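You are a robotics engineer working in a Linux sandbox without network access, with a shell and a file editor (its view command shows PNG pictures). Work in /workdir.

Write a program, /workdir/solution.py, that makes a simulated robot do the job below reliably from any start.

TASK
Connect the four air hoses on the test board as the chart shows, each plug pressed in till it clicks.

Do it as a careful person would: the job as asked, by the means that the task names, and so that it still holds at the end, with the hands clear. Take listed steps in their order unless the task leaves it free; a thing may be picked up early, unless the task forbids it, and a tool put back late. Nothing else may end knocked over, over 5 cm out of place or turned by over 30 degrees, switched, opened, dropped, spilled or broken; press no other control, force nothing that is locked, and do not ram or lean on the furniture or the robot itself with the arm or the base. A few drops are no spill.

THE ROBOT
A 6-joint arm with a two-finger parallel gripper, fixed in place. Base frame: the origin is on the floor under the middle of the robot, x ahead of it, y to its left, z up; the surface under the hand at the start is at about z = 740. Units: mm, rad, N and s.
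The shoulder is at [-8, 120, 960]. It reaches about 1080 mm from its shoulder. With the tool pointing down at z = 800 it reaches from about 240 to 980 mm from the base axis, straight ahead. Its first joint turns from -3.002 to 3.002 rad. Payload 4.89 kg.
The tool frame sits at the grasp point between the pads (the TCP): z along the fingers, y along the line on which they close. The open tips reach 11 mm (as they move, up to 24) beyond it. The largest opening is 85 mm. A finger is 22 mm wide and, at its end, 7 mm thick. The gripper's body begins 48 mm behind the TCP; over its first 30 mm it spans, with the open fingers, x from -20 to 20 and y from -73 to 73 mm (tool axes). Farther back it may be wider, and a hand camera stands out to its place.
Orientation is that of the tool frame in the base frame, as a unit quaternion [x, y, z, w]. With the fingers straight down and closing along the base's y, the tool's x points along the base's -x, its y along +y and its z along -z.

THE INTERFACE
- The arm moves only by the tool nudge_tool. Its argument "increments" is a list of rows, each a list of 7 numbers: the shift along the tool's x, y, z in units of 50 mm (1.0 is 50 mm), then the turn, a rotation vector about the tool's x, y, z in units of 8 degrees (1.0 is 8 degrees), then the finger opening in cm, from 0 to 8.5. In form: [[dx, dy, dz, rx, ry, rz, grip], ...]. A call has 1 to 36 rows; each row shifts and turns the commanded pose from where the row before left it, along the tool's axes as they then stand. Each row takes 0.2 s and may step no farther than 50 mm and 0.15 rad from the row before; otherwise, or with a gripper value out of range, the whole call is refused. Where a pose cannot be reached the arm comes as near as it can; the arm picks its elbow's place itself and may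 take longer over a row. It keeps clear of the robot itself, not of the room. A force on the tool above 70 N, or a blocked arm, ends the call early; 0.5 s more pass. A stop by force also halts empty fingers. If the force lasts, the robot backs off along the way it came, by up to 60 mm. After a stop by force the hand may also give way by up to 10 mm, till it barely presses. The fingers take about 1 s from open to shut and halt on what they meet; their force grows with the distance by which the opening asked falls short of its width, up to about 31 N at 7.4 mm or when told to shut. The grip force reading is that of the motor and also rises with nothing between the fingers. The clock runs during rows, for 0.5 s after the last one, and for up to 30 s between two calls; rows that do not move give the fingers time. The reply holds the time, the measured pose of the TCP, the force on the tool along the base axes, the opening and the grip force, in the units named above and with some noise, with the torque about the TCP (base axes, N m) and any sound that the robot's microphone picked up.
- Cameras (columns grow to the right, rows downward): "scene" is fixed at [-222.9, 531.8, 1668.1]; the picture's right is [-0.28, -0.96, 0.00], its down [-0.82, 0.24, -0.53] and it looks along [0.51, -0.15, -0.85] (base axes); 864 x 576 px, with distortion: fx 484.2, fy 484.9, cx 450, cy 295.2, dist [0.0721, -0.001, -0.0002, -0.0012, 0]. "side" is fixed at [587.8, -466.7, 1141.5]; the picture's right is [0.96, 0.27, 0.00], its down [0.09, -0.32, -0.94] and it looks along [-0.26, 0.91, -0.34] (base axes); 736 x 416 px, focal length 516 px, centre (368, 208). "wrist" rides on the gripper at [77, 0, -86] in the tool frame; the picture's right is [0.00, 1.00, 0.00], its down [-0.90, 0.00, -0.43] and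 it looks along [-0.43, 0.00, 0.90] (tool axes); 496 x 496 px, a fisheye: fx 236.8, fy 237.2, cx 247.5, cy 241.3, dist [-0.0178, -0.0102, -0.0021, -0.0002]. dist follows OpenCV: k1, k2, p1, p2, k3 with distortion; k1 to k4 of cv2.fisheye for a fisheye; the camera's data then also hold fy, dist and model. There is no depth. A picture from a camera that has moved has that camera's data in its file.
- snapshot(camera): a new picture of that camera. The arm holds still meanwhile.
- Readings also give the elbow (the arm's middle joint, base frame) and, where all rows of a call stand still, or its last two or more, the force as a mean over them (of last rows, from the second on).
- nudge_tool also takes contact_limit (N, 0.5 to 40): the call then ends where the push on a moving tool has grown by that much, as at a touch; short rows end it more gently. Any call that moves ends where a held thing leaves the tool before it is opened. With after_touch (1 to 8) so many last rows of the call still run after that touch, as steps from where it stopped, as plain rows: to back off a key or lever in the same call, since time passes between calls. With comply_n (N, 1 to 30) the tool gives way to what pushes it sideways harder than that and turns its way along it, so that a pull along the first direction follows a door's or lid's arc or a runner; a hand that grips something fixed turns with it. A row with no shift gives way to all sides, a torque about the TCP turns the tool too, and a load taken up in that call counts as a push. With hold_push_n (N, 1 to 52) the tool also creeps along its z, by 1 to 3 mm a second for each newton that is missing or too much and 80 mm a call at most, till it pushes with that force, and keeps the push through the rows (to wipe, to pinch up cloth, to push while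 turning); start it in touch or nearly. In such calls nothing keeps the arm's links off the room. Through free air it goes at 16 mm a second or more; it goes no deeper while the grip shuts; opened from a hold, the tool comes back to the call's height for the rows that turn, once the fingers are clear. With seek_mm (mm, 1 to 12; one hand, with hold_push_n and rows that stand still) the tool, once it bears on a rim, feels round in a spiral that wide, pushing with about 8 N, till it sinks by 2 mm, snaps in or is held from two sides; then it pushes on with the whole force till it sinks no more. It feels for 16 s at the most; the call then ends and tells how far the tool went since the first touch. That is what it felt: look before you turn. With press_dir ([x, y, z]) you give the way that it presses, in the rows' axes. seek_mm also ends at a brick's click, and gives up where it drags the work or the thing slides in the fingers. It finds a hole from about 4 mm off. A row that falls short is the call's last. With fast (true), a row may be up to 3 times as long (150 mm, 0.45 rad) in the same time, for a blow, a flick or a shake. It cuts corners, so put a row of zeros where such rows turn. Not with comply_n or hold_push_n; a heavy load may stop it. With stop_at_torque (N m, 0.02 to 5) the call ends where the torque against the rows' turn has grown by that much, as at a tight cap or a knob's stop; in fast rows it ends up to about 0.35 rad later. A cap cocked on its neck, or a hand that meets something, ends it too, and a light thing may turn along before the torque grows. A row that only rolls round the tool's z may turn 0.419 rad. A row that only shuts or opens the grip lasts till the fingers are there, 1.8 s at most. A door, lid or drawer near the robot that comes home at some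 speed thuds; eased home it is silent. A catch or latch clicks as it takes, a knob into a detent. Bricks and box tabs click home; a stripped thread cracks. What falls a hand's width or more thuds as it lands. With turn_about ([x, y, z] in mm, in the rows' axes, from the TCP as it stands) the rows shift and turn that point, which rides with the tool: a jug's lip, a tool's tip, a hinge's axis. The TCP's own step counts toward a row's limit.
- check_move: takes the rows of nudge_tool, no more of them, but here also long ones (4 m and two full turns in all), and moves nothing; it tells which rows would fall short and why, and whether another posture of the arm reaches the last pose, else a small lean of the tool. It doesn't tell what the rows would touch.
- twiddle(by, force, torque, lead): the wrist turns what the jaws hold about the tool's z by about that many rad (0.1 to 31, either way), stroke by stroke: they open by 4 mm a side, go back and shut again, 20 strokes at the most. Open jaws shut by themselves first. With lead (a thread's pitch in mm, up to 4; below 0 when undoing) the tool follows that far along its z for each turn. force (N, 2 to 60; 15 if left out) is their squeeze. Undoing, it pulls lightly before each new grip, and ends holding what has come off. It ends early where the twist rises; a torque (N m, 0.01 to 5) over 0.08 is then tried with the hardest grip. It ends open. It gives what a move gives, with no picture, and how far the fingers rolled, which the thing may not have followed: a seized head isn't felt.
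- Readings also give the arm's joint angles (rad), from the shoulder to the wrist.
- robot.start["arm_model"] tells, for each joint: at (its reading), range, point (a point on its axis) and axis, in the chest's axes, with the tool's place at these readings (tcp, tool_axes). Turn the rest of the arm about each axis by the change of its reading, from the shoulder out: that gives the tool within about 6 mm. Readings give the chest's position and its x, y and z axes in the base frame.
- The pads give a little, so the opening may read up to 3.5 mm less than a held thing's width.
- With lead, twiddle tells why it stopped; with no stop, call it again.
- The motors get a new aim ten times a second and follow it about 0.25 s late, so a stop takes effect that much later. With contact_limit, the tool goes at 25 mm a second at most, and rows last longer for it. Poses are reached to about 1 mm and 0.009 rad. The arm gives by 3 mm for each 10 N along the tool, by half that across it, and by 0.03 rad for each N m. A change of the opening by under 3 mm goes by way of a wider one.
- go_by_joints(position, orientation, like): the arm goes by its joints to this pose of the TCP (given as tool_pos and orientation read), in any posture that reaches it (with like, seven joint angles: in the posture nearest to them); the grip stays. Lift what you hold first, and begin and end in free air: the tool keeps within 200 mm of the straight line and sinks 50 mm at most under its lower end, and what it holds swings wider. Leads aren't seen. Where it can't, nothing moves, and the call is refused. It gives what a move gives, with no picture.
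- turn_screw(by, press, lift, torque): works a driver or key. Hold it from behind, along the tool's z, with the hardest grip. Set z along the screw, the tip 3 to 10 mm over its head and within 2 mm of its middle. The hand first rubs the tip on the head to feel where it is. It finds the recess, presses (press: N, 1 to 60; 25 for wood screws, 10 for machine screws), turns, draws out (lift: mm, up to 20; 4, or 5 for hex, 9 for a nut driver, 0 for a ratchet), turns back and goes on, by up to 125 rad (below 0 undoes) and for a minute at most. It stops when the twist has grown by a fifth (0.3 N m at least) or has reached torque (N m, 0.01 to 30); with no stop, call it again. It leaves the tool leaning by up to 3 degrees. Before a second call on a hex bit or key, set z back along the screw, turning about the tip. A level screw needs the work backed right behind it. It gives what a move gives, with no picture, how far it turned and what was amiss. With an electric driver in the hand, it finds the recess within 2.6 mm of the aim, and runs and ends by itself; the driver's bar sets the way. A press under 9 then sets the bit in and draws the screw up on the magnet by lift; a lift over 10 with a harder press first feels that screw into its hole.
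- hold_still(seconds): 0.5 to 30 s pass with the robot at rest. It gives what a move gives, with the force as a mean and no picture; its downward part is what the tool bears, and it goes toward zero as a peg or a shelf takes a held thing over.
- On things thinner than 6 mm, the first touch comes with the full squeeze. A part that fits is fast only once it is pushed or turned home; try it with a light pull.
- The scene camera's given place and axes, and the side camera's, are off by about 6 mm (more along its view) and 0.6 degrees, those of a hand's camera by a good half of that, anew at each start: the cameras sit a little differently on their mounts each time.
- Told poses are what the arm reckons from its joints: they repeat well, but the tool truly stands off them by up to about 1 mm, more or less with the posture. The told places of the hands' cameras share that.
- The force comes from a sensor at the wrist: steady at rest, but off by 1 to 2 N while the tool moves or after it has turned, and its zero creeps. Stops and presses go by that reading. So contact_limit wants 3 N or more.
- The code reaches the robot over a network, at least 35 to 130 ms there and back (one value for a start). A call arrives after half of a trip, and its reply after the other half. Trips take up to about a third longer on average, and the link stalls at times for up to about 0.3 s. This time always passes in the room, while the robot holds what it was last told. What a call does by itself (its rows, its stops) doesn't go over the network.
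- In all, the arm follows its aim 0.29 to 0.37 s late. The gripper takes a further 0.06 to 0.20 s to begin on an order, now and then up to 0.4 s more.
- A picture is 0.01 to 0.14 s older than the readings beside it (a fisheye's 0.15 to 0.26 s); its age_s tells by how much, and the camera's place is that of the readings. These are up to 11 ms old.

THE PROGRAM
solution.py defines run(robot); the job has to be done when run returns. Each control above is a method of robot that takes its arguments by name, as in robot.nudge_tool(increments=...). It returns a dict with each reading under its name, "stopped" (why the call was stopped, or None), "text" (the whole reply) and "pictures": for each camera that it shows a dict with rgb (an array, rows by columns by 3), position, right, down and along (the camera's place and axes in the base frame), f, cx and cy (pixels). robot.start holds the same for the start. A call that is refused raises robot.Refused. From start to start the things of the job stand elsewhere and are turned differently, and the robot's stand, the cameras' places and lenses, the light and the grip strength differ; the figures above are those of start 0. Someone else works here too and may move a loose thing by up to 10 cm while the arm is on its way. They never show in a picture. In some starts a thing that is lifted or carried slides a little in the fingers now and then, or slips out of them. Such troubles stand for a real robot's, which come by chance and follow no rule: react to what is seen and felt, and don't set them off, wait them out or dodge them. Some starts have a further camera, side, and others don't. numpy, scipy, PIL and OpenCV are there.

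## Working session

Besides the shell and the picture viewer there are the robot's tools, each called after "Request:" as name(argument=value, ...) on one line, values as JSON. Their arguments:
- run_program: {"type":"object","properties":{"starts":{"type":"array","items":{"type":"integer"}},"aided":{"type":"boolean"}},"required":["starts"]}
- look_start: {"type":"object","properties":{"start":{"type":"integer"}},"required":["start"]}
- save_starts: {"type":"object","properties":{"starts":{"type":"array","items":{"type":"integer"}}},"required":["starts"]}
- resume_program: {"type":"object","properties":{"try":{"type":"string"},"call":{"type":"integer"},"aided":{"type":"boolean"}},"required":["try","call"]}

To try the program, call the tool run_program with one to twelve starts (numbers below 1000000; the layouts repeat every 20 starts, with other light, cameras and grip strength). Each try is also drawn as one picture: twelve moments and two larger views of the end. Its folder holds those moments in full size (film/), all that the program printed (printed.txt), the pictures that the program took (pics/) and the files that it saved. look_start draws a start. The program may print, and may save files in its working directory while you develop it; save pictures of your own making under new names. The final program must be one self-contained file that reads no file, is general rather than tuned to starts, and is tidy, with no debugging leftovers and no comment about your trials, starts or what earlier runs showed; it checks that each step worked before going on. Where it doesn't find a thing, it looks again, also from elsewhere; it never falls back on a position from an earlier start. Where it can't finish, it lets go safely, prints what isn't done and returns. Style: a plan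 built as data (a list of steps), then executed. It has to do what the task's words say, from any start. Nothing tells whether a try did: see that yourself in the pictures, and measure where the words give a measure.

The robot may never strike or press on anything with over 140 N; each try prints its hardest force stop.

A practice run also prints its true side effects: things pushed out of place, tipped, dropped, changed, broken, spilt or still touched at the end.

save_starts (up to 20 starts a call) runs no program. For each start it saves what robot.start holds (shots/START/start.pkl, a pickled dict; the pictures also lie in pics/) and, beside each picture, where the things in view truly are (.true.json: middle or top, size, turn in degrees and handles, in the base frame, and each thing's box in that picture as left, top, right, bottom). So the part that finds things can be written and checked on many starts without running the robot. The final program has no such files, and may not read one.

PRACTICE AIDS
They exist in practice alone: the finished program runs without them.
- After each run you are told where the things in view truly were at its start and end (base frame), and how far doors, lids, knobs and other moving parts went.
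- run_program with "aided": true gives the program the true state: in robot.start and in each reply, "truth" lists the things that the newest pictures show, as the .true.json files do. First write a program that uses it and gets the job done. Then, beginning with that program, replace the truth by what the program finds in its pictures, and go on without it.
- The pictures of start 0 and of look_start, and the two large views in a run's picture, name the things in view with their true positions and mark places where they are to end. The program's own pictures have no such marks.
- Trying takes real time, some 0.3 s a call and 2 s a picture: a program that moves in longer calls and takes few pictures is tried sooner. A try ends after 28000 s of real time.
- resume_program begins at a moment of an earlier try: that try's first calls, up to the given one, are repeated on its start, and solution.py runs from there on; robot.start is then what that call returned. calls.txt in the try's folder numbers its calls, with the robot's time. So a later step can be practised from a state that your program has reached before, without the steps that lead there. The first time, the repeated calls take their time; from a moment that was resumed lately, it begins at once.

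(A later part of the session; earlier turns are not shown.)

```bash
cd /workdir && cat src/08_eyes.py src/05_room.py dev/log.py
```

```text
# ---------------------------------------------------------------- looking around

TRAVEL_HEIGHTS = (280, 330, 400, 480, 220, 170)
SAFE_Z = BENCH_Z + 320

# What to look at on the board, from how far, turned from v by how much, and how far leaning.
BOARD_TOUR = [((-150, 40, 0), 330, 1.3, 0.0), ((-330, 20, 0), 330, 0.0, 0.0), ((-40, 70, 53), 230, -0.6, 0.5),
              ((0, 280, 130), 330, 0.0, 0.8), ((40, 70, 53), 230, 0.6, 0.5), ((150, 40, 0), 330, -1.3, 0.0),
              ((330, 20, 0), 330, 0.0, 0.0)]
CHART_TOUR = [((0, 280, 130), 420, 0.0, 0.6), ((-80, 280, 130), 380, -0.3, 0.7), ((80, 280, 130), 380, 0.3, 0.7)]
SEARCH_PLACES = [(u, v, 0) for u in (-400, -210, 0, 210, 400) for v in (-50, 130)]


class Eyes:
    """Takes the wrist camera to where it can see, and keeps what it has learnt about the room."""

    def __init__(self, arm):
        self.arm = arm
        self.board = self.white = self.room = self.hoses = self.planner = None
        self.views, self.phantoms = [], []

    def tour_view(self, place, distance, yaw, lean):
        self.arm.move(self.arm.gaze(self.board.world(place), distance, turn(yaw * UP) @ self.board.v, lean), rest=2)
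        self.arm.aim = self.arm.pose
        return self.arm.picture()

    def find_board(self):
        """Finds the board roughly, then measures it and the camera's mount from several sides."""
        arm = self.arm
        score, self.board = max((spot_board(View(picture)) for picture in arm.robot.start["pictures"].values()),
                                key=lambda found: found[0])
        arm.move(Pose(np.r_[arm.aim.p[:2], max(arm.aim.p[2], SAFE_Z)], arm.aim.R))
        for swing in (0.8, 0.0, 1.6, -0.8, None):
            if score > 5:
                arm.move(shifted(arm.gaze(self.board.world([0, 40, PORT_HEIGHT]), 300, self.board.v), 80 * UP))
                self.views = [self.tour_view((0, 40, PORT_HEIGHT), 300, 0.0, 0.0)]
                score, self.board = spot_board(self.views[0])
                if score > 4.5 and self.measure_board():
                    return
            if swing is not None:
                arm.move(shifted(arm.aim, 60 * UP), arm.gaze(520 * heading(swing) + BENCH_Z * UP, 480, heading(swing)),
                         rest=2)
                score, self.board = spot_board(arm.picture())
        raise Trouble("the board is not to be seen")

    def measure_board(self):
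        arm, marks = self.arm, BoardMarks()
        self.board, arm.mount, agreeing = marks.fit(self.views, self.board, np.zeros(6), 12)
        if agreeing[0] < 5:
            return False
        for stop in BOARD_TOUR:
            self.views.append(self.tour_view(*stop))
            self.board, arm.mount, _ = marks.fit(self.views, self.board, arm.mount, 7)
        self.board, arm.mount, agreeing = marks.fit(self.views, self.board, arm.mount, 2.5)
        self.white = white_of(self.views[0], self.board)
        return sum(agreeing) >= 30

    def find_chart(self):
        """Reads the chart, from other places too if need be. Gives the two ports of each colour."""
        ahead = max(self.views, key=lambda view: view.R[:, 2] @ self.board.v)
        for view in itertools.chain([ahead], (self.tour_view(*stop) for stop in CHART_TOUR)):
            try:
                chart, ports = read_chart(view, self.board, self.white)
            except Trouble:
                continue
            self.room = Room(self.board, chart, self.arm.kin)
            self.hoses = HoseMap(self.room)
            self.planner = Planner(self.room, self.hoses, self.arm)
            return ports
        raise Trouble("the chart cannot be read")

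    def find_hoses(self):
        sights = [Sight(view, self.white, self.room) for view in self.views if view.tool.R[2, 2] < -0.95]
        for sight in sights:
            self.hoses.note(sight)
        for colour in COLOURS:
            self.room.loose[colour] = [plug for _, plug in find_plugs(sights, colour, self.room)[:2]]

    def go(self, goal):
        """Takes the empty hand to a pose, high over all that stands on the bench."""
        arm = self.arm
        if not arm.move(*self.planner.route(arm.aim, goal, TRAVEL_HEIGHTS), rest=2, step=36):
            raise Trouble("the hand was stopped on its way")
        arm.aim = arm.pose

    def sight(self):
        return Sight(self.arm.picture(), self.white, self.room)

    def look(self, target, distance, facing, lean=0.0):
        """A sight of the target, with the hand as nearly facing that way as the room allows."""
        arm = self.arm
        ways = list(itertools.product((0, 0.35, -0.35, 0.7, -0.7, 1.1, -1.1, 1.6, -1.6, 2.2, -2.2), (1, 0.5), (0, 50, 110)))
        poses = [arm.gaze(target, distance + farther, turn(yaw * UP) @ facing, lean * share)
                 for yaw, share, farther in ways]
        eyes = placed(arm.camera.p, poses)
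        lines = target + unit(eyes - target)[:, None] * np.arange(22, 160, 8)[:, None]
        costs = self.planner.costs([[pose] for pose in poses], 85) + 4 * (self.room.gap(lines).min(1) < 4)
        costs += [1.2 * abs(yaw) + 2 * (1 - share) + farther / 35 for yaw, share, farther in ways]
        arm.grip = 85.0
        for _, pose in cheapest(zip(costs, poses))[:3]:
            with suppress(Trouble):
                self.go(pose)
                return self.sight()
        raise Trouble("the camera cannot get there")

    def search(self, colour):
        """The loose plugs of a colour: looks where they were last, then all over the bench."""
        room, sights = self.room, []
        last = np.mean([plug.centre for plug in room.loose[colour]] or [self.board.origin], 0)
        for place in [last] + sorted(self.board.world(SEARCH_PLACES), key=lambda place: length(place - last)):
            with suppress(Trouble):
                sights.append(self.look(room.foot(place), 380, self.board.v))
                self.hoses.note(sights[-1])
                found = [plug for _, plug in find_plugs(sights[-3:], colour, room)
                         if all(length(plug.centre - phantom) > 20 for phantom in self.phantoms)]
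                if found:
                    room.loose[colour] = found[:2 - len(room.seats(colour))]
                    return room.loose[colour]
        self.phantoms.clear()
        raise Trouble(f"no loose {colour} plug is to be seen", 2)

    def examine(self, colour, rough):
        """The exact pose of a plug, from close by on both sides, and what lies around it."""
        room, side = self.room, unit(np.cross(UP, rough.nose + 0.01))
        sights = [self.look(rough.centre, 190, facing, 0.6)
                  for facing in sorted((side, -side), key=lambda facing: -facing @ self.board.v)]
        found = [plug_at(sights, colour, rough.centre, room)]
        if found[0][0] < 0.3:
            found = [entry for entry in find_plugs(sights, colour, room, 3) if length(entry[1].centre - rough.centre) < 50]
        if not found:
            self.phantoms.append(rough.centre)
            raise Trouble(f"the {colour} plug is not where it seemed to be", 0.5)
        plug = found[0][1]
        rest_z = room.support(plug.centre) + BODY_FLAT
        if abs(plug.centre[2] - rest_z) < 1.5 and abs(plug.nose[2]) < 0.05:
            plug = Plug(np.r_[plug.centre[:2], rest_z], unit(across(plug.nose, UP)))
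        others = [other for tint in COLOURS for _, other in find_plugs(sights, tint, room, 3)]
        return plug, Around([other for other in others if 12 < length(other.centre - plug.centre) < 200],
                            strands_beside(sights, plug, room))

    def confirm(self, colour, plug):
        """With the open hand right over a plug: how it lies now."""
        glimpses, axes = [Glimpse(self.sight(), colour, plug.centre)], frame(plug.nose, UP + 0.01)
        now = fit_plug(glimpses, plug, lambda trial: np.r_[(trial.centre - plug.centre) @ axes * [5, 0.2, 0.2],
                                                           60 * (trial.nose @ axes[:, 0])])
        seen, visible = glimpses[0].evidence(now)[0]
        if seen < 0.4 * visible or length(now.centre - plug.centre) > 20 or angle_between(now.nose, plug.nose) > 0.7:
            raise Trouble(f"the {colour} plug has moved", 0.7)
        return now

    def inspect(self):
        """For each filled port, how far its plug stands above the seat; infinite where it is gone."""
        bare = Room(self.board, self.room.chart, self.arm.kin)
        views = [self.look(self.board.world([u, 70, PORT_HEIGHT]), 370, turn(yaw * UP) @ self.board.v, 0.6).view
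                 for u, yaw in ((-110, -1.2), (-60, 0), (60, 0), (110, 1.2))]
        sights = [Sight(view, self.white, bare) for view in views]
        return {port: standing_out(sights, colour, self.board.port(port)) for port, colour in self.room.seated.items()}

# ---------------------------------------------------------------- what is in the way

Plug = namedtuple("Plug", "centre nose")
Solid = namedtuple("Solid", "planes tints")


def block(frame_, u0, u1, v0, v1, top, tints_=(), slope=np.pi / 2):
    """A solid that stands on the bench; its front may slope. Each plane is (normal, offset)."""
    normals = np.array([[-1, 0, 0], [1, 0, 0], [0, -np.sin(slope), np.cos(slope)], [0, 1, 0], [0, 0, 1]]) @ frame_.R.T
    offsets = np.array([-u0, u1, -v0 * np.sin(slope), v1, top]) + normals @ frame_.origin
    return Solid(np.column_stack([normals, offsets]).astype(np.float32), tints_)


def board_solids(board):
    solids = [block(board, -200, 200, -48, 180, 10), block(board, -125, 125, -27, 22, 33),
              block(board, -147, -125, -12, 8, 30, ("yellow", "blue"))]
    solids += [block(board, u - 22, u + 22, -35, 15, PORT_HEIGHT) for u, _ in VALVE_PORTS.values()]
    solids += [block(board, u - 13, u + 13, 124, 160, PORT_HEIGHT, ("blue" if u < 0 else "red",))
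               for u, _ in CYLINDER_PORTS.values()]
    for side, colour in ((-1, "blue"), (1, "red")):
        solids += [block(board, side * 122 - 48, side * 122 + 48, 128, 156, 45, (colour,)),
                   block(board, side * 42 - 21, side * 42 + 21, 135, 149, 38, ("yellow",))]
    return solids


def plug_solid(plug, bench_z):
    """A loose plug as an obstacle."""
    reach = length(plug.nose[:2])
    return block(Placement(*plug.centre[:2], bench_z, bearing(plug.nose)), -7 - 14 * reach, 7 + 20 * reach, -8, 8,
                 plug.centre[2] - bench_z + 7 + 14 * abs(plug.nose[2]))


def pad_tip(opening):
    """How far the finger tips reach beyond the TCP."""
    return 24.3 - 13.3 * (opening / 85) ** 2.4


def pad_points(opening):
    """Points on the edges of the two finger pads, in the tool frame."""
    tip = pad_tip(opening)
    outline = [(x, z) for x in (-11, 11) for z in (tip, tip - 8, tip - 17, tip - 27, tip - 37)] + [(-4, tip), (4, tip)]
    return np.array([(x, side * y, z) for x, z in outline for side in (-1, 1) for y in (opening / 2, opening / 2 + 7)])


def hand_spheres(opening):
    """Spheres (x, y, z, radius) that fill the hand behind the pads, with its camera, in the tool frame."""
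    half, back = opening / 2, pad_tip(opening) - 24.3
    finger = [(x, half + y, z + back, radius) for y, z, radius, xs in
              ((11, -17, 9, (-5, 5)), (17, -27, 10, (-5, 5)), (2, -32, 10, (-9, 9))) for x in xs]
    knuckle = np.array([54 + 0.2 * half, -64 + 0.1 * half])
    finger += [(x, *knuckle, 11) for x in (-9, 9)] + [(x, *(knuckle + (half + 17, -27 + back)) / 2, 10) for x in (-6, 6)]
    finger += [(0, 16, -62, 21), (0, 34, -76, 21), (82, 6, -98, 13), (88, 6, -92, 9), (90, 6, -107, 13),
               (-45, 10, -90, 13), (-45, 10, -110, 13)]
    body = [(0, 0, z, 39) for z in (-105, -130, -155, -180, -205)] + [(50, 0, -112, 12), (68, 0, -108, 14)]
    return np.array([(x, side * y, z, radius) for x, y, z, radius in finger for side in (-1, 1)] + body, float)


class Room:
    """What stands on the bench: for keeping the arm clear, and for knowing what a picture cannot show."""

    def __init__(self, board, chart, kin):
        self.board, self.chart, self.kin = board, chart, kin
        self.fixed = board_solids(board)
        self.seated = {}
        self.loose = {colour: [] for colour in COLOURS}

    def seats(self, colour):
        """The ports that hold a plug of this colour."""
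        return [port for port, seated in self.seated.items() if seated == colour]

    def foot(self, point):
        """The place on the bench right under a point."""
        return np.r_[point[:2], self.board.origin[2]]

    @property
    def solids(self):
        chart = block(self.chart, -CHART_HALF_WIDTH, CHART_HALF_WIDTH, -CHART_HALF_DEPTH, CHART_HALF_DEPTH,
                      CHART_HEIGHT, COLOURS, CHART_SLOPE)
        return [chart] + self.fixed + [block(self.board, u - 8, u + 8, v - 8, v + 8, PORT_HEIGHT + 37, (colour, "yellow"))
                                       for (u, v), colour in ((PORTS[port], c) for port, c in self.seated.items())]

    def gap(self, points, extra=()):
        """How far each point is from the bench and from all that stands on it."""
        points = np.asarray(points, np.float32)
        gap = points[..., 2] - self.board.origin[2]
        for solid in self.solids + list(extra):
            beyond = points @ solid.planes[:, :3].T - solid.planes[:, 3]
            gap = np.minimum(gap, length(np.maximum(beyond, 0)) + np.minimum(beyond.max(-1), 0))
        return gap

    def support(self, point):
        """The height of what is under a point."""
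        heights = self.board.origin[2] + np.arange(0.5, 100)
        column = np.column_stack([np.tile(point[:2], (len(heights), 1)), heights])
        return heights[min(np.sum(self.gap(column) < 0), len(heights) - 1)] - 0.5

    def depths(self, eye, rays, grow=2.0):
        """For each solid, how far along each ray it is met; infinite where it isn't."""
        for solid in self.solids:
            pace = rays @ solid.planes[:, :3].T
            with np.errstate(divide="ignore", invalid="ignore"):
                reach = (solid.planes[:, 3] + grow - solid.planes[:, :3] @ eye).astype(np.float32) / pace
                floor = np.where(rays[..., 2] < 0, (self.board.origin[2] - eye[2]) / rays[..., 2], np.inf)
            enter = np.maximum(np.where(pace < 0, reach, 0).max(-1), 0)
            leave = np.minimum(np.where(pace >= 0, reach, np.inf).min(-1), floor)
            yield solid, np.where(enter < leave, enter, np.inf)




# ---- development logging
import pickle, time, functools, traceback
np.set_printoptions(precision=1,suppress=True,linewidth=220)
class G: job=None; robot=None; f=None; stack=[]
def LOG(*a):
    if G.f is None: G.f=open('log.txt','w')
    print('[%d t%.0f]'%(G.robot.calls,G.robot.last['clock']),*a,file=G.f,flush=True)
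def loc(p):
    b=G.job.eyes.board
    return b.local(p) if b is not None else np.asarray(p)
def show(x):
    b=G.job.eyes.board
    if isinstance(x,Plug):
        if length(x.centre)<100: return 'Held(%s lean %.1f skew %.1f)'%(x.centre,np.degrees(np.arctan2(x.nose[2],x.nose[0])),np.degrees(x.nose[1]))
        return 'Plug(%s %d° p%.1f)'%(loc(x.centre),np.degrees(bearing(x.nose@b.R)),np.degrees(np.arcsin(np.clip(x.nose[2],-1,1))))
    if isinstance(x,Grasp): return 'Grasp(lean %d open %d cost %.1f head %d)'%(round(np.degrees(x.lean)),x.opening,x.cost,np.degrees(bearing(x.pose.R[:,0]@b.R)))
    if isinstance(x,Around): return 'Around(%d plugs, %d strands)'%(len(x.plugs),len(x.strands))
    if isinstance(x,Pose): return 'Pose(%s)'%loc(x.p)
    if isinstance(x,np.ndarray) and x.shape==(3,) and abs(length(x)-1)<1e-3: return '%d°'%np.degrees(bearing(x@b.R))
    if isinstance(x,(list,tuple)): return '['+', '.join(show(y) for y in x[:4])+']'
    if isinstance(x,dict): return '{'+', '.join('%s:%s'%(k,show(v)) for k,v in x.items())+'}'
    if isinstance(x,(float,np.floating)): return '%.1f'%x
    if isinstance(x,(Sight,Step)): return type(x).__name__
    return str(x)
def truth(c=None):
    return ' '.join('%s%s y%d t%d'%(t['name'][0],loc(t['centre']).round().astype(int),(t['yaw']-45+180)%360-180,t['tilt']) for t in G.robot.truth or [] if t['name'].endswith(' plug') and t['name'].split()[0] in COLOURS and (c is None or t['name'].startswith(c)))
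class Logged:
    def __init__(s, robot):
        s._r=robot; s.start=robot.start; s.Refused=robot.Refused; s.n=0; s.last=robot.start; s.calls=0; s.truth=None
    def __getattr__(s, name):
        f=getattr(s._r,name)
        def call(**kw):
            rep=f(**kw); s.calls+=1
            if name=='snapshot':
                s.n+=1; cam=kw['camera']; tag=kw.get('tag') or next((t for t in G.stack[::-1] if t not in ('look','press','carry','lower','go')),'x')
                pickle.dump(dict(pic=dict(rep['pictures'][cam]),p=np.array(s.last['tool_pos']),R=Rotation.from_quat(s.last['orientation']).as_matrix(),opening=s.last['opening'],truth=rep.get('truth'),call=s.calls,tag=tag,seated=dict(G.job.room.seated) if G.job.room else {}),open(f's{s.calls:04d}_{cam}_{tag}.pkl','wb'))
                s.truth=rep.get('truth')
            elif name=='check_move':
                if rep.get('would fall short'): LOG('    check',rep['text'][:160].replace('\n',' '))
            else:
                s.last=rep
                if rep['stopped'] or rep.get('heard') or np.abs(rep['contact_force']).max()>25: LOG('    !',G.stack[-1],(rep['stopped'] or '').replace('the force on the tool changed by as much','TUG')[:40],rep.get('heard') or '',loc(rep['tool_pos']),'load',np.array(rep['contact_force'])-Rotation.from_quat(rep['orientation']).as_matrix()@G.job.arm.sensor_offset,rep['opening'])
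                if G.stack and G.stack[-1]=='press':
                    F=np.array(rep.get('mean force',rep['contact_force']))-G.zero; G.trace+=' %.1f:%.0f/%.0f'%(rep['tool_pos'][2]-G.seat.p[2],F[2],length(F[:2]))
            return rep
        return call
def trace(cls,name,before=False,after=None,quiet=False):
    f=getattr(cls,name)
    @functools.wraps(f)
    def g(self,*a,**k):
        G.stack.append(name)
        if name=='press': G.seat,G.zero,G.trace=a[0],a[1],''
        if before: LOG(' '*len(G.stack)+name,*[show(x) for x in a])
        try:
            r=f(self,*a,**k)
            if not quiet: LOG(' '*len(G.stack)+name,'->',show(r),after(self,*a) if after else '')
            return r
        except Trouble as e:
            if not getattr(e,'shot',0):
                e.shot=1; LOG(' '*len(G.stack)+name,'TROUBLE',e)
                for cam in ('wrist','scene'): G.stack.append('trouble'); G.robot.snapshot(camera=cam); G.stack.pop()
                LOG('   truth',truth())
            raise
        finally: G.stack.pop()
    setattr(cls,name,g)
def cal(self,*a):
    e=G.job.eyes; pickle.dump((e.board.values,G.job.arm.mount,tuple(G.job.arm.camera),e.white,e.room.chart.values),open('cal.pkl','wb'))
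    return '%s chart %s %s'%(e.board.values,loc(e.room.chart.origin),show(e.room.loose))
def scene(self,*a):
    G.robot.snapshot(camera='scene'); T=[t for t in G.robot.truth or [] if t['name'].endswith(' plug')]
    for port,c in G.job.room.seated.items():
        z=[loc(t['centre'])[2] for t in T if t['name'].startswith(c) and length(loc(t['centre'])[:2]-PORTS[port])<6]
        if T and (not z or z[0]>65.3): LOG('    ! SEAT',port,z)
    return truth(a[0]) if a else ''

trace(Job,'survey',after=cal); trace(Job,'connect',True,scene); trace(Job,'start_over',True); trace(Job,'reseat',True); trace(Job,'inspect',after=lambda s:scene(s)); trace(Job,'withdraw',quiet=True); trace(Job,'plug_in',True,quiet=True)
trace(Job,'feasible',after=lambda s,c,w:'cost %.1f %s'%(w.cost,w.port)); trace(Job,'deliver',quiet=True)
trace(Eyes,'search',after=lambda s,c:'crossed %d '%s.hoses.crossed(c)+truth(c)); trace(Eyes,'examine',after=lambda s,c,p:truth(c)); trace(Eyes,'confirm',after=lambda s,c,p:'from '+show(p)); trace(Eyes,'inspect'); trace(Eyes,'look',quiet=True); trace(Eyes,'go',quiet=True)
trace(Hand,'take',True,lambda s,*a:'%s open %.1f'%(show(s.held),s.arm.opening)); trace(Hand,'insert',quiet=True); trace(Hand,'carry',after=lambda s,g:'F %s open %.1f'%(s.arm.load,s.arm.opening))
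trace(Hand,'press',after=lambda s,seat,*a:'%s | off %s open %.1f'%(G.trace,(s.arm.pose.p-seat.p)[:2],s.arm.opening)); trace(Hand,'lower'); trace(Hand,'lay_down',after=lambda s:show(s.room.loose)); trace(Hand,'put_down'); trace(Hand,'unplug',True); trace(Hand,'get_clear',quiet=True)
_held_plug=held_plug
def held_plug(sight,colour,held):
    r=_held_plug(sight,colour,held); d=r.centre-held.centre
    LOG('    held: axial %.1f side %.1f skew %.1f'%(d@held.nose,d[1],np.degrees(r.nose[1])),'expect',loc(sight.view.tool.p+sight.view.tool.R@(r.centre+3*r.nose)),truth(colour)); return r
_init=Job.__init__
def init(self,robot):
    G.robot=Logged(robot); G.job=self; _init(self,G.robot)
Job.__init__=init
```

```bash
cd /workdir && cat src/03_board.py src/04_chart.py src/06_plugs.py
```

```text
# ---------------------------------------------------------------- the board

PORT_HEIGHT = 53.0
VALVE_PORTS = {"A": (-90, 0), "B": (-30, 0), "C": (30, 0), "D": (90, 0)}
CYLINDER_PORTS = {"PUSH OUT": (-170, 142), "PUSH IN": (-75, 142), "CLAMP OPEN": (75, 142), "CLAMP SHUT": (170, 142)}
PORTS = {**VALVE_PORTS, **CYLINDER_PORTS}
LABEL_V = -23.5


class Placement:
    """A frame that stands on the bench."""

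    def __init__(self, x, y, z, yaw):
        self.values = np.array([x, y, z, yaw], float)
        self.origin, self.R = self.values[:3], turn(yaw * UP)
        self.u, self.v = self.R[:, 0], self.R[:, 1]

    def world(self, local):
        return np.asarray(local, float) @ self.R.T + self.origin

    def local(self, world):
        return (np.asarray(world, float) - self.origin) @ self.R

    def port(self, name):
        return self.world([*PORTS[name], PORT_HEIGHT])


def best_placement(maps, xs, ys, yaws, score):
    """The best (score, x, y, yaw) of a pattern on maps seen from above.

    score gets a function that gives a map as it is found at (u, v) from every possible origin.
    """
    step, best = xs[1] - xs[0], (-np.inf, 0.0, 0.0, 0.0)
    for yaw in yaws:
        def at(name, u, v):
            dx, dy = turn(yaw * UP)[:2, :2] @ (u, v) / step
            return cv2.warpAffine(maps[name], np.array([[1, 0, dx], [0, 1, dy]]), (len(xs), len(ys)),
                                  flags=cv2.INTER_NEAREST | cv2.WARP_INVERSE_MAP)
        total = score(at)
        if total is not None and total.max() > best[0]:
            row, column = np.unravel_index(total.argmax(), total.shape)
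            best = (float(total.max()), xs[column], ys[row], yaw)
    return best


def spot_board(view, step=3.0):
    """A rough placement of the board in one view, with a score of up to 8.8."""
    xs = ys = np.arange(-1000, 1000, step)
    x, y = np.meshgrid(xs, ys)
    top = view.sample(np.stack([x, y, np.full_like(x, BENCH_Z + PORT_HEIGHT)], -1)).astype(np.float32) + 4
    r, g, b = cv2.split(top)
    red = np.clip((r / np.maximum(g, b) - 1.7) / 0.6, 0, 1)
    blue = np.clip((b / r - 1.4) / 0.5, 0, 1) * np.clip((b / g - 1.05) / 0.15, 0, 1)
    maps = dict(red=cv2.GaussianBlur(red, (0, 0), 6 / step), blue=cv2.GaussianBlur(blue, (0, 0), 6 / step),
                light=np.log(cv2.GaussianBlur(top.mean(2), (0, 0), 2.5 / step)))

    def score(at):
        blocks = sum(at("blue" if u < 0 else "red", u, v) for u, v in CYLINDER_PORTS.values())
        if blocks.max() < 2:
            return None
        for u, _ in VALVE_PORTS.values():
            around = np.maximum.reduce([at("light", u - 17, -20), at("light", u + 17, -20), at("light", u, 0)])
            blocks += np.clip(at("light", u, LABEL_V) - around, -0.5, 1.2)
        return blocks

    total, x, y, yaw = best_placement(maps, xs, ys, np.radians(np.arange(-180, 180, 2.0)), score)
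    return total, Placement(x, y, BENCH_Z, yaw)


class BoardMarks:
    """Measures the port rings and valve labels; fits the board and the camera's mount to them."""

    SCALE = 4
    MARKS = ([("valve", u, v) for u, v in VALVE_PORTS.values()]
             + [("cylinder", u, v) for u, v in CYLINDER_PORTS.values()]
             + [("label", u, LABEL_V) for u, _ in VALVE_PORTS.values()])

    def __init__(self):
        a, b = self.grid(14)
        label = (abs(a) < 10.5) & (abs(b) < 10)
        r = np.hypot(*self.grid(7.5))
        shapes = dict(label=label, valve=np.select([r < 3.9, r < 5.2], [-0.3, 1.0]),
                      cylinder=np.select([r < 3.9, r < 5.2], [-1.0, 0.2]))
        self.templates = {kind: cv2.GaussianBlur(shape.astype(np.float32), (0, 0), 0.6 * self.SCALE)
                          for kind, shape in shapes.items()}

    def grid(self, half):
        ticks = np.arange(-round(half * self.SCALE), round(half * self.SCALE) + 1) / self.SCALE
        return np.meshgrid(ticks, ticks)

    def measure(self, view, board, reach):
        """(place on the board, pixel) of each mark that is found within reach of where it is expected."""
        found = []
        for kind, u, v in self.MARKS:
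            template = self.templates[kind]
            a, b = self.grid(len(template) // 2 / self.SCALE + reach)
            patch = view.sample(board.world(np.stack([u + a, v + b, a * 0 + PORT_HEIGHT], -1)),
                                smooth=cv2.INTER_CUBIC).astype(np.float32)
            patch = patch.max(2) if kind == "cylinder" else patch.mean(2)
            if kind == "label":
                patch = cv2.morphologyEx(patch, cv2.MORPH_CLOSE, np.ones((21, 21)))
            match = cv2.matchTemplate(patch, template, cv2.TM_CCOEFF_NORMED)
            y, x = np.unravel_index(match.argmax(), match.shape)
            if match[y, x] > (0.8 if kind == "label" else 0.6) and 0 < min(x, y) and max(x, y) < len(match) - 1:
                du = (x + peak_offset(*match[y, x - 1:x + 2]) - len(match) // 2) / self.SCALE
                dv = (y + peak_offset(*match[y - 1:y + 2, x]) - len(match) // 2) / self.SCALE
                found.append(((u, v, PORT_HEIGHT), view.project(board.world([u + du, v + dv, PORT_HEIGHT]))))
        return found

    def fit(self, views, board, mount, reach, mount_play=1.0):
        """The refined board and mount, and for each view the number of marks that agree with them."""
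        seen = [self.measure(view, board, reach) for view in views]
        seen = [(view, *map(np.array, zip(*found))) if found else (view, np.zeros((0, 3)), np.zeros((0, 2)))
                for view, found in zip(views, seen)]
        play = mount_play * np.array([4, 4, 4, 0.007, 0.007, 0.007])
        start = mount if mount_play < 1 else np.zeros(6)

        def misses(x):
            for view in views:
                view.remount(x[4:])
            return [view.project(Placement(*x[:4]).world(places)) - pixels for view, places, pixels in seen]

        def residuals(x):
            return np.concatenate([miss.ravel() for miss in misses(x)]
                                  + [0.15 * (x[4:] - start) / play, [0.15 * (x[2] - BENCH_Z)]])

        x = least_squares(residuals, np.r_[board.values, mount], loss="soft_l1", f_scale=0.3,
                          x_scale=[1, 1, 1, 0.01, 1, 1, 1, 0.01, 0.01, 0.01]).x
        return Placement(*x[:4]), x[4:], [int(np.sum(length(miss) < 0.8)) for miss in misses(x)]


# ---------------------------------------------------------------- colours and the chart

COLOURS = ("red", "green", "blue", "yellow")
CHART_SLOPE = np.radians(61)
CHART_HALF_WIDTH, CHART_HALF_DEPTH, CHART_HEIGHT = 210.0, 96.5, 265.0
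CHART_DOTS = {"A": (-87, 75), "B": (-29, 75), "C": (29, 75), "D": (87, 75), "PUSH OUT": (-163, 197),
              "PUSH IN": (-72, 197), "CLAMP OPEN": (72, 197), "CLAMP SHUT": (163, 197)}


def white_of(view, board):
    """The colour cast of the camera, from the bare plate between the valves and the cylinders."""
    u, v = np.meshgrid(np.arange(-150.0, 150, 3), np.arange(45.0, 80, 3))
    white = np.median(view.sample(board.world(np.stack([u, v, u * 0 + 10], -1))).reshape(-1, 3), 0)
    return (white / white.mean()).astype(np.float32)


def tints(rgb, white):
    """For each hose colour and for brass, how surely each pixel has it. Yellow passes for brass too."""
    r, g, b = np.moveaxis(rgb.astype(np.float32) / white, -1, 0)
    top = np.maximum(np.maximum(r, g), b) + 6
    warmth = (np.minimum(r, g) - b) / top
    return dict(red=ramp((r - np.maximum(g, b)) / top, 0.24, 0.46),
                green=ramp((g - np.maximum(r, b)) / top, 0.07, 0.25),
                blue=ramp((b - (r + g) / 2) / top, 0.12, 0.38),
                yellow=ramp(warmth, 0.23, 0.45), brass=ramp(warmth, 0.18, 0.33))


def chart_dot(port):
    side, up = CHART_DOTS[port]
    return np.array([side, up * np.cos(CHART_SLOPE) - CHART_HALF_DEPTH, up * np.sin(CHART_SLOPE)])


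def read_chart(view, board, white, step=3.0):
    """Where the chart stands, and for each colour the (cylinder port, valve port) that it joins."""
    tint = tints(view.rgb, white)
    rgb = view.rgb.astype(np.float32) / white
    vivid = ramp(np.ptp(rgb, axis=2) / (rgb.max(2) + 6), 0.35, 0.6)
    us, vs = np.arange(-480, 480, step), np.arange(130, 640, step)
    u, v = np.meshgrid(us, vs)
    maps = {}
    for port in CHART_DOTS:
        flat = view.sample(board.world(np.stack([u, v, u * 0 + chart_dot(port)[2]], -1)), vivid)
        maps[port] = cv2.GaussianBlur(flat, (0, 0), 4 / step) - cv2.GaussianBlur(flat, (0, 0), 16 / step)
    _, u, v, yaw = best_placement(maps, us, vs, np.radians(np.arange(-40, 41, 1.0)),
                                  lambda at: sum(at(port, *chart_dot(port)[:2]) for port in CHART_DOTS))
    chart = Placement(*board.world([u, v, 0]), board.values[3] + yaw)
    ports = {}
    for row in (CYLINDER_PORTS, VALVE_PORTS):
        dots = chart.world([[chart_dot(port) for port in row]])
        seen = np.array([view.sample(dots, tint[colour])[0] for colour in COLOURS])
        if seen.max(1).min() < 0.7 or len(set(seen.argmax(1))) < len(COLOURS):
            raise Trouble("the chart cannot be read")
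        for colour, index in zip(COLOURS, seen.argmax(1)):
            ports[colour] = ports.get(colour, ()) + (list(row)[index],)
    return chart, ports


# ---------------------------------------------------------------- seeing plugs

BODY_HALF, BODY_FLAT, NOSE_TIP, GRIP_BEHIND = 13.0, 7.0, 26.5, 6.0
PLUG_PARTS = np.array([(0, BODY_HALF, 7.6), (19.75, 6.75, 3.5), (-17, 4, 5.4), (-26, 5, 2.0)])


class Sight:
    """What a hand view shows of each colour, and where it shows nothing of use."""

    def __init__(self, view, white, room):
        self.view, self.rays, self.tint = view, view.rays(), tints(view.rgb, white)
        self.clear = self.rays @ view.R[:, 2] > np.cos(1.05)
        spheres = np.vstack([hand_spheres(view.opening), np.insert(pad_points(view.opening), 3, 4.0, axis=1)])
        self.hand = np.zeros_like(self.clear)
        for centre, radius in zip(spheres[:, :3] @ view.tool.R.T + view.tool.p - view.p, spheres[:, 3]):
            if length(centre) > 45:
                self.hand |= self.rays @ unit(centre).astype(np.float32) > np.cos(radius / length(centre))
        self.depth = np.full(self.clear.shape, np.inf)
        self.decoy = {colour: np.zeros_like(self.clear) for colour in COLOURS}
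        for solid, depth in room.depths(view.p, self.rays):
            self.depth = np.minimum(self.depth, depth)
            for colour in solid.tints:
                self.decoy[colour] |= np.isfinite(depth)

    def girth(self, colour):
        """For each pixel, how many pixels it lies inside a patch of this colour."""
        patch = (self.tint[colour] > 0.5) & self.clear & ~self.decoy[colour]
        return cv2.distanceTransform(patch.astype(np.uint8), cv2.DIST_L2, 5)


class Glimpse:
    """The pixels of a sight that lie around a place, to be compared with a plug there."""

    def __init__(self, sight, colour, place, radius=38.0, held=False, seated=False):
        self.eye, self.colour, self.seated = sight.view.p, colour, seated
        distance = length(place - self.eye)
        near = (sight.rays @ unit(place - self.eye).astype(np.float32) > np.cos(radius / distance)) & sight.clear
        if not held:
            near &= ~sight.hand & (sight.depth > distance - 20)
        self.pixel = distance / sight.view.focal[0]
        self.rays = sight.rays[near].astype(float)
        self.seen = np.array([sight.tint[colour][near], sight.tint["brass"][near]])
        self.sure = ~np.array([sight.decoy[colour][near], sight.decoy["yellow"][near]])

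    def outside(self, plug):
        """How far each ray passes outside of the body, nose, cap and tail; and its slant to the plug's axis."""
        eye = self.eye - plug.centre
        cos = self.rays @ plug.nose
        sin = np.sqrt(1.0001 - cos * cos)
        side = np.abs(self.rays @ np.cross(plug.nose, eye)) / sin
        along = (eye @ plug.nose - cos * (self.rays @ eye)) / sin
        middle, half, radius = PLUG_PARTS.T[:, :, None]
        bulge = np.sqrt(np.maximum(radius ** 2 - side ** 2, 0)) * np.abs(cos)
        return np.maximum(side - radius, np.abs(along - middle * sin) - half * sin - bulge), cos

    def expect(self, plug, blur=0.0):
        """How much of each pixel the plug's colour and its brass would fill."""
        outside, cos = self.outside(plug)
        body, nose, cap, tail = ramp(-outside / (1.5 * self.pixel + blur), -0.5, 0.5)
        toward, nose = cos < 0, nose * (not self.seated)
        brass = np.where(toward, np.maximum(nose, cap * (1 - body)), np.maximum(nose * (1 - body), cap * (1 - tail)))
        whole = np.maximum.reduce([body, nose, cap, tail])
        if self.colour == "yellow":
            return np.array([whole - 0.4 * nose * (1 - body), whole])
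        return np.array([whole - brass, brass])

    def misfit(self, plug, blur=0.0):
        """Colour that the plug leaves unexplained counts only where nothing else of that colour stands."""
        miss = self.expect(plug, blur) - self.seen
        return (np.where(self.sure, miss, np.maximum(miss, 0)) * [[1.0], [0.7]]).ravel()

    def evidence(self, plug):
        """(seen, visible) areas in mm2 of the body's colour, the nose's brass and colour beside the body."""
        (body, nose, cap, tail), _ = self.outside(plug)
        rest = np.minimum.reduce([nose, cap, tail])
        zones = [((body < -0.7) & (rest > 0) & self.sure[0], self.seen[0]),
                 ((nose < -0.5) & (body > 0) & self.sure[1], self.seen[1]),
                 ((body > 2) & (body < 6) & (rest > 2) & self.sure[0], self.seen[0])]
        return np.array([(seen[zone].sum(), zone.sum()) for zone, seen in zones]) * self.pixel ** 2


def fit_plug(glimpses, plug, strain):
    """The pose near the given one that suits the glimpses best; strain(plug) tells how unlikely a pose is."""
    for blur in (3.0, 0.0):
        start, axes = plug, frame(plug.nose, UP + 0.01)

        def moved(x):
            return Plug(start.centre + x[:3], unit(start.nose + axes[:, :2] @ x[3:] / 20))

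        def residuals(x):
            return np.concatenate([glimpse.misfit(moved(x), blur) for glimpse in glimpses] + [strain(moved(x)), 0.02 * x])

        plug = moved(least_squares(residuals, np.zeros(5), method="lm", xtol=1e-3, ftol=1e-4, max_nfev=120).x)
    return plug


def likeness(glimpses, plug):
    """From 0 to 1: whether the glimpses show a plug in this pose."""
    seen, visible = sum(glimpse.evidence(plug) for glimpse in glimpses).T
    body, nose, beside = seen / np.maximum(visible, [120, 20, 100])
    return float(ramp(body, 0.45, 0.85) * ramp(nose, 0.1, 0.55) * ramp(-beside, -0.5, -0.15))


def plug_spots(sights, colour, room, count):
    """Places where the sights agree on a patch of this colour that is about as thick as a plug."""
    girths = [sight.girth(colour) for sight in sights]
    bench_z = room.board.origin[2]
    heights = bench_z + np.arange(BODY_FLAT, 72, 2.5)
    columns = []
    for sight, girth in zip(sights, girths):
        peaks = (girth > 1.9) & (girth >= ndimage.maximum_filter(girth, 5)) & (sight.rays[..., 2] < -0.3)
        rays = sight.rays[peaks]
        columns.append(sight.view.p + rays[:, None] * ((heights - sight.view.p[2]) / rays[:, 2:])[..., None])
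    points = np.concatenate(columns)
    if not len(points):
        return []
    votes, voters = 0, 0.3
    for sight, girth in zip(sights, girths):
        view, distance = sight.view, length(points - sight.view.p)
        usable = view.sample(points, (sight.clear & ~sight.hand & ~sight.decoy[colour]).astype(np.float32)) > 0.5
        usable &= view.sample(points, np.minimum(sight.depth, 9e3).astype(np.float32)) > distance - 20
        radius = view.sample(points, girth) * distance / view.focal[0]
        votes, voters = votes + usable * ramp(radius, 2.5, 6.5) * ramp(-radius, -13, -10), voters + usable
    gap = room.gap(points)
    u, v, _ = np.moveaxis(room.board.local(points), -1, 0)
    score = votes / voters - 0.01 * np.abs(gap - BODY_FLAT) - (gap < 3) - (np.abs(u) > 640) - (np.abs(v - 50) > 350)
    best, spots = score.argmax(1), []
    for row in np.argsort(-score.max(1)):
        point = points[row, best[row]]
        if score[row].max() > 0.3 and len(spots) < count and all(length(point - spot) > 14 for spot in spots):
            spots.append(point)
    return spots


def plug_at(sights, colour, spot, room):
    """(likeness, plug) for the best plug pose around a spot."""
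    glimpses = [Glimpse(sight, colour, spot) for sight in sights]
    glimpses = sorted((g for g in glimpses if len(g.rays) * g.pixel ** 2 > 1200), key=lambda g: g.pixel)[:4]
    if not glimpses:
        return 0.0, None
    noses = [unit(heading(a) + z * UP) for z, count in ((0, 20), (-0.55, 12), (-1.4, 6), (0.8, 6))
             for a in np.arange(count) * 2 * np.pi / count]
    trials = sorted((Plug(spot + shift * nose, nose) for nose in noses for shift in (-5, 5)),
                    key=lambda plug: sum(np.sum(g.misfit(plug, 3.0) ** 2) for g in glimpses[:2]))
    rest_z = room.support(spot) + BODY_FLAT

    def fitted(plug):
        return fit_plug(glimpses, plug, lambda trial: [0.2 * (trial.centre[2] - rest_z), 3 * trial.nose[2]])

    fits = [fitted(trials[0]), fitted(next(plug for plug in trials if abs(plug.nose @ trials[0].nose) < 0.8))]
    fits += [fitted(Plug(plug.centre, -plug.nose)) for plug in fits]
    plug = min(fits, key=lambda plug: sum(np.sum(g.misfit(plug) ** 2) for g in glimpses))
    return likeness(glimpses, plug), plug


def find_plugs(sights, colour, room, count=6):
    """(likeness, plug) of the loose plugs of this colour that the sights show, the surest first."""
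    found = []
    for spot in plug_spots(sights, colour, room, count):
        if all(length(spot - plug.centre) > 20 for _, plug in found):
            score, plug = plug_at(sights, colour, spot, room)
            if score > 0.3 and all(length(plug.centre - other.centre) > 12 for _, other in found):
                found.append((score, plug))
    return sorted(found, key=lambda entry: -entry[0])


def held_plug(sight, colour, held):
    """Corrects, in the tool frame, how far a held plug lies along and beside the fingers.

    The camera cannot tell how the plug has tipped between the pads; that is left as it was.
    """
    tool = sight.view.tool
    start = Plug(tool.p + tool.R @ held.centre, tool.R @ held.nose)
    axes = np.column_stack([tool.R[:, 1], np.cross(start.nose, tool.R[:, 1]), start.nose])

    def strain(trial):
        return np.r_[(trial.centre - start.centre) @ axes * [4, 40, 0.3], (trial.nose @ axes)[:2] * [60, 600]]

    plug = fit_plug([Glimpse(sight, colour, start.centre, held=True)], start, strain)
    return Plug((plug.centre - tool.p) @ tool.R, plug.nose @ tool.R)


def standing_out(sights, colour, port):
    """How far the plug in a port stands above its seat; infinite where the sights show no plug there."""
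    glimpses = [Glimpse(sight, colour, port + 22 * UP, 32, seated=True) for sight in sights]
    plugs = {height: Plug(port + (BODY_HALF + height) * UP, -UP) for height in np.arange(-3, 14, 0.5)}
    height = min(plugs, key=lambda height: sum(np.sum(g.misfit(plugs[height]) ** 2) for g in glimpses))
    shares = []
    for glimpse in glimpses:
        expected = glimpse.expect(plugs[height])
        shares.append(np.min(np.sum(expected * glimpse.seen, 1) / (expected.sum(1) + 1) / (0.55, 0.2)))
    return height if sorted(shares)[-2] > 0.25 else np.inf


# ---------------------------------------------------------------- seeing hoses

def strands_beside(sights, plug, room):
    """Points of hoses that lie right beside a plug, where the finger tips have to go."""
    ticks, axes = np.arange(-36.0, 37), frame(UP, plug.nose + 0.01)
    along, beside = np.meshgrid(ticks, ticks[np.abs(ticks) > 9])
    points = np.r_[plug.centre[:2], room.support(plug.centre) + 2] + np.stack([along, beside, 0 * along], -1) @ axes.T
    seen = [sight.view.sample(points, np.max([sight.tint[c] * ~sight.decoy[c] for c in COLOURS], 0)) for sight in sights]
    return points[np.min(seen, 0) > 0.5]


class HoseMap:
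    """Where each colour was last seen lying on the bench."""

    def __init__(self, room):
        u, v = np.meshgrid(np.arange(-500.0, 500, 2), np.arange(-150.0, 200, 2))
        self.room, self.cells = room, room.board.world(np.stack([u, v, 0 * u + 3], -1))
        self.seen = {colour: np.zeros(u.shape, bool) for colour in COLOURS}

    def note(self, sight):
        view = sight.view
        shown = view.sample(self.cells, (sight.clear & ~sight.hand).astype(np.float32)) > 0.9
        shown &= length((self.cells - view.p)[..., :2]) < 280
        for colour in COLOURS:
            tint = view.sample(self.cells, sight.tint[colour] * ~sight.decoy[colour])
            self.seen[colour][shown] = tint[shown] > 0.35

    def forget(self, colour):
        self.seen[colour][:] = False

    def points(self, colour):
        """The brass of other plugs would pass for yellow and is left out."""
        points = self.cells[self.seen[colour]]
        for plug in [plug for other in COLOURS if colour == "yellow" != other for plug in self.room.loose[other]]:
            points = points[length(points - plug.centre - 3 * plug.nose) > 29]
        return points

    def distance(self, points, colours):
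        """How far the points are from hoses of these colours; specks don't count."""
        hoses = np.concatenate([np.full((5, 3), 1e4)] + [self.points(colour) for colour in colours])
        return cKDTree(hoses[:, :2]).query(points[..., :2], k=5)[0][..., -1]

    def clutter(self, points, colour):
        """From 0 to 1: how near the points are to the other hoses."""
        return ramp(-self.distance(points, [other for other in COLOURS if other != colour]), -65, -15)

    def crossed(self, colour):
        """Whether another loose hose lies over, under or against this one."""
        others = [other for other in COLOURS if other != colour and not self.room.seats(other)]
        return np.sum(self.distance(self.points(colour), others) < 9) > 3
```

```bash
cd /workdir && ls runs && ls runs/013* | head -30; cat dev/lg.sh dev/pm.py dev/lib.py dev/sum.py; nproc; free -g
```

```text
002_start12
003_start0
004_start0
005_start0
006_start0
007_start1
007_start12
007_start14
007_start16
007_start19
007_start3
007_start5
007_start6
007_start8
007_start9
008_start0
009_start0
009_start1
009_start12
009_start5
010_start0
011_start0
011_start1
011_start12
011_start5
012_start0
012_start2
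012_start3
012_start4
012_start6
012_start7
012_start8
012_start9
013_start5
013_start6
013_start7
013_start9
014_start6
014_start7
015_start6
runs/013_start5:
cal.pkl
calls.txt
film
film.png
log.txt
pics
printed.txt
s0004_wrist_survey.pkl
s0006_wrist_survey.pkl
s0008_wrist_survey.pkl
s0010_wrist_survey.pkl
s0012_wrist_survey.pkl
s0014_wrist_survey.pkl
s0016_wrist_survey.pkl
s0018_wrist_survey.pkl
s0020_wrist_search.pkl
s0022_wrist_examine.pkl
s0025_wrist_examine.pkl
s0032_wrist_confirm.pkl
s0038_wrist_insert.pkl
s0062_scene_connect.pkl
s0064_wrist_search.pkl
s0066_wrist_examine.pkl
s0068_wrist_examine.pkl
s0075_wrist_confirm.pkl
s0081_wrist_insert.pkl
s0105_scene_connect.pkl
s0107_wrist_search.pkl
s0109_wrist_examine.pkl
#!/bin/sh
# lg.sh run from to
awk -v a=$2 -v b=$3 '{n=substr($1,2)+0; if(n>=a&&n<=b)print}' /workdir/runs/$1/log.txt | grep -v "connect TROUBLE\|insert TROUBLE\|  truth " | sed -E 's/(TROUBLE[^[]*) [rgby]\[.*/\1/' | cut -c1-${4:-200}
import sys,glob,pickle,cv2,numpy as np
# pm.py cols height run:call[:x0,y0,x1,y1] ...
cols,h=int(sys.argv[1]),int(sys.argv[2]); ims=[]
for a in sys.argv[3:]:
    r,*rest=a.split(':')
    for c in rest[0].split(','):
        fs=sorted(glob.glob(f'/workdir/runs/{r}/s0*.pkl'),key=lambda f:abs(int(f.split('/')[-1][1:5])-int(c)))
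        f=fs[0]; im=pickle.load(open(f,'rb'))['pic']['rgb'][...,::-1]
        if len(rest)>1: x0,y0,x1,y1=map(int,rest[1].split(',')); im=im[y0:y1,x0:x1]
        elif 'scene' in f: im=im[40:540,170:670]
        im=cv2.resize(np.ascontiguousarray(im),None,fx=h/im.shape[0],fy=h/im.shape[0],interpolation=cv2.INTER_AREA if h<im.shape[0] else cv2.INTER_CUBIC)
        cv2.putText(im,r[4:]+' '+f.split('/')[-1][:-4],(3,14),0,0.5,(0,255,255),1); ims.append(im)
w=max(i.shape[1] for i in ims)
ims=[np.pad(i,((0,h-i.shape[0]),(0,w-i.shape[1]),(0,0))) for i in ims]
while len(ims)%cols: ims.append(ims[0]*0)
cv2.imwrite('/workdir/v/m.png',np.vstack([np.hstack(ims[i:i+cols]) for i in range(0,len(ims),cols)]))
import glob,pickle,sys,time
src=''.join(open(f).read() for f in sorted(glob.glob('/workdir/src/0*.py')))
exec(compile(src,'/workdir/v/all.py','exec')); open('/workdir/v/all.py','w').write(src)
CAM=Pose(np.array([76.8,0,-86.2]),Rotation.from_matrix([[0.0,-0.9026,-0.4305],[1.0,0,0],[0,-0.4305,0.9026]]).as_matrix())
np.set_printoptions(precision=2,suppress=True,linewidth=170)
def load(d,pat='*wrist*'):
    try: b,m=pickle.load(open(d+'/cal.pkl','rb'))[:2]
    except Exception: b,m=[0,0,740,0],np.zeros(6)
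    out=[]; cam=CAM
    try: cam=Pose(*pickle.load(open(d+'/cal.pkl','rb'))[2])
    except Exception: pass
    for f in sorted(glob.glob(d+'/s'+pat+'.pkl')):
        x=pickle.load(open(f,'rb'))
        c=HandView(x['pic'],x['p'],x.get('opening',85),cam,m) if 'wrist' in f else View(x['pic']); c.x=x; c.name=f; out.append(c)
    return Placement(*b),out
def save(n,rgb): cv2.imwrite(n,np.ascontiguousarray(rgb[...,::-1]))
def tile(ims,cols):
    ims=list(ims)
    while len(ims)%cols: ims.append(ims[0]*0)
    return np.vstack([np.hstack(ims[i:i+cols]) for i in range(0,len(ims),cols)])
def truth_plugs(vs):
    T={}
    for v in vs:
        for t in v.x['truth'] or []:
            if 'plug' in t['name'] and t['name'].split()[0] in COLOURS:
                n=turn(UP*np.radians(t['yaw']))@[0,-1,0]
                T[t['name'],tuple(t['centre'])]=(t['name'].split()[0],Plug(np.array(t['centre'])-3*n,n),t['tilt'])
    return list(T.values())
def crop(s,c,place,plug=None,half=45,Z=3):
    v=s.view; x,y=v.project(place).round().astype(int)
    def cut(im): 
        im=np.pad(im,((half,half),(half,half),(0,0)))[max(y,0):max(y,0)+2*half,max(x,0):max(x,0)+2*half]
        return cv2.resize(np.ascontiguousarray(im),(2*half*Z,2*half*Z),interpolation=cv2.INTER_CUBIC)
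    a=cut(v.rgb); m=cut((np.dstack([s.tint['brass'],s.tint[c],(s.hand|s.decoy[c])*0.6])*255).astype(np.uint8))
    if plug is not None:
        for im in (a,m):
            for mid,h,r in PLUG_PARTS[:3]:
                side=unit(np.cross(plug.nose,plug.centre-v.p))
                P=[plug.centre+plug.nose*(mid+i*h)+j*r*side for i,j in ((-1,-1),(-1,1),(1,1),(1,-1))]
                cv2.polylines(im,[np.int32(((v.project(np.array(P))-(x-half,y-half)+.5)*Z-.5)*16)],True,(255,0,255),1,cv2.LINE_AA,4)
    return np.vstack([a,m])
def world(d):
    c=pickle.load(open(d+'/cal.pkl','rb')); b,vs=load(d); k=int(d.split('start')[1])%20
    import types; arm=Arm(types.SimpleNamespace(start=pickle.load(open(f'/workdir/shots/{k}/start.pkl','rb')))); kin=arm.kin; arm.grip=34
    if len(c)>3: white,chart=c[3],Placement(*c[4])
    else: white=white_of(vs[0],b); chart=read_chart(vs[4],b,white)[0]
    room=Room(b,chart,kin); return b,vs,white,room,Planner(room,HoseMap(room),arm)
import sys,glob,re
for d in sum((sorted(glob.glob(f'/workdir/runs/{a}*'),key=lambda s:int(s.split('start')[1])) for a in sys.argv[1:]),[]):
    try: L=open(d+'/log.txt').read().split('\n')
    except Exception: continue
    out=[]; cur=''; pokes=0; lasttr=None
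    for l in L:
        m=re.match(r'\[(\d+) t(\d+)\] +(.*)',l)
        if not m: continue
        n,t,s=m.groups()
        if s.startswith('connect ') and '->' not in s and 'TROUBLE' not in s: out.append('| '+s.split()[1][0]+':'+s.split()[-1])
        elif s.startswith('take ->'): o=float(s.split()[-1]); out.append('' if 15.5<o<16.5 else 'o%.1f'%o)
        elif s.startswith('held:'):
            a=float(s.split()[2]); out.append('' if abs(a)<2 else 'ax%.1f'%a)
        elif s.startswith('press ->') and float(s.split()[2])>8.7: out.append('rim%s'%s.split()[2])
        elif s.startswith('carry ->'):
            F=[float(x) for x in re.search(r'\[(.*?)\]',s).group(1).split()]
            if max(map(abs,F))>4.5: out.append('F%s'%F)
        elif s.startswith('move_aside ') and '->' not in s and 'TROUBLE' not in s: out.append('ASIDE@'+n)
        elif 'TROUBLE' in s:
            w=re.split(r' [rgby]\[',s.split('TROUBLE')[1])[0].strip()
            if w!=lasttr or int(n)>lastn+3: out.append('<%s@%s %s>'%(s.split()[0],n,w))
            lasttr=w; lastn=int(n)
        elif s.startswith('!') and 'snap' not in s and 'changed by as much' not in s: out.append('{%s@%s}'%(s[2:90],n))
        elif s.startswith('inspect -> {'): out.append('| '+' '.join(x.split(':')[0][-4:].strip()+':'+x.split(':')[1] for x in s[12:-2].split(', ') if not abs(float(x.split(':')[1].strip('} ')))<1.5))
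    print(d.split('/')[-1],'t'+t,' '.join(x for x in out if x))
2
               total        used        free      shared  buff/cache   available
Mem:               3           0           3           0           0           3
Swap:              0           0           0
```

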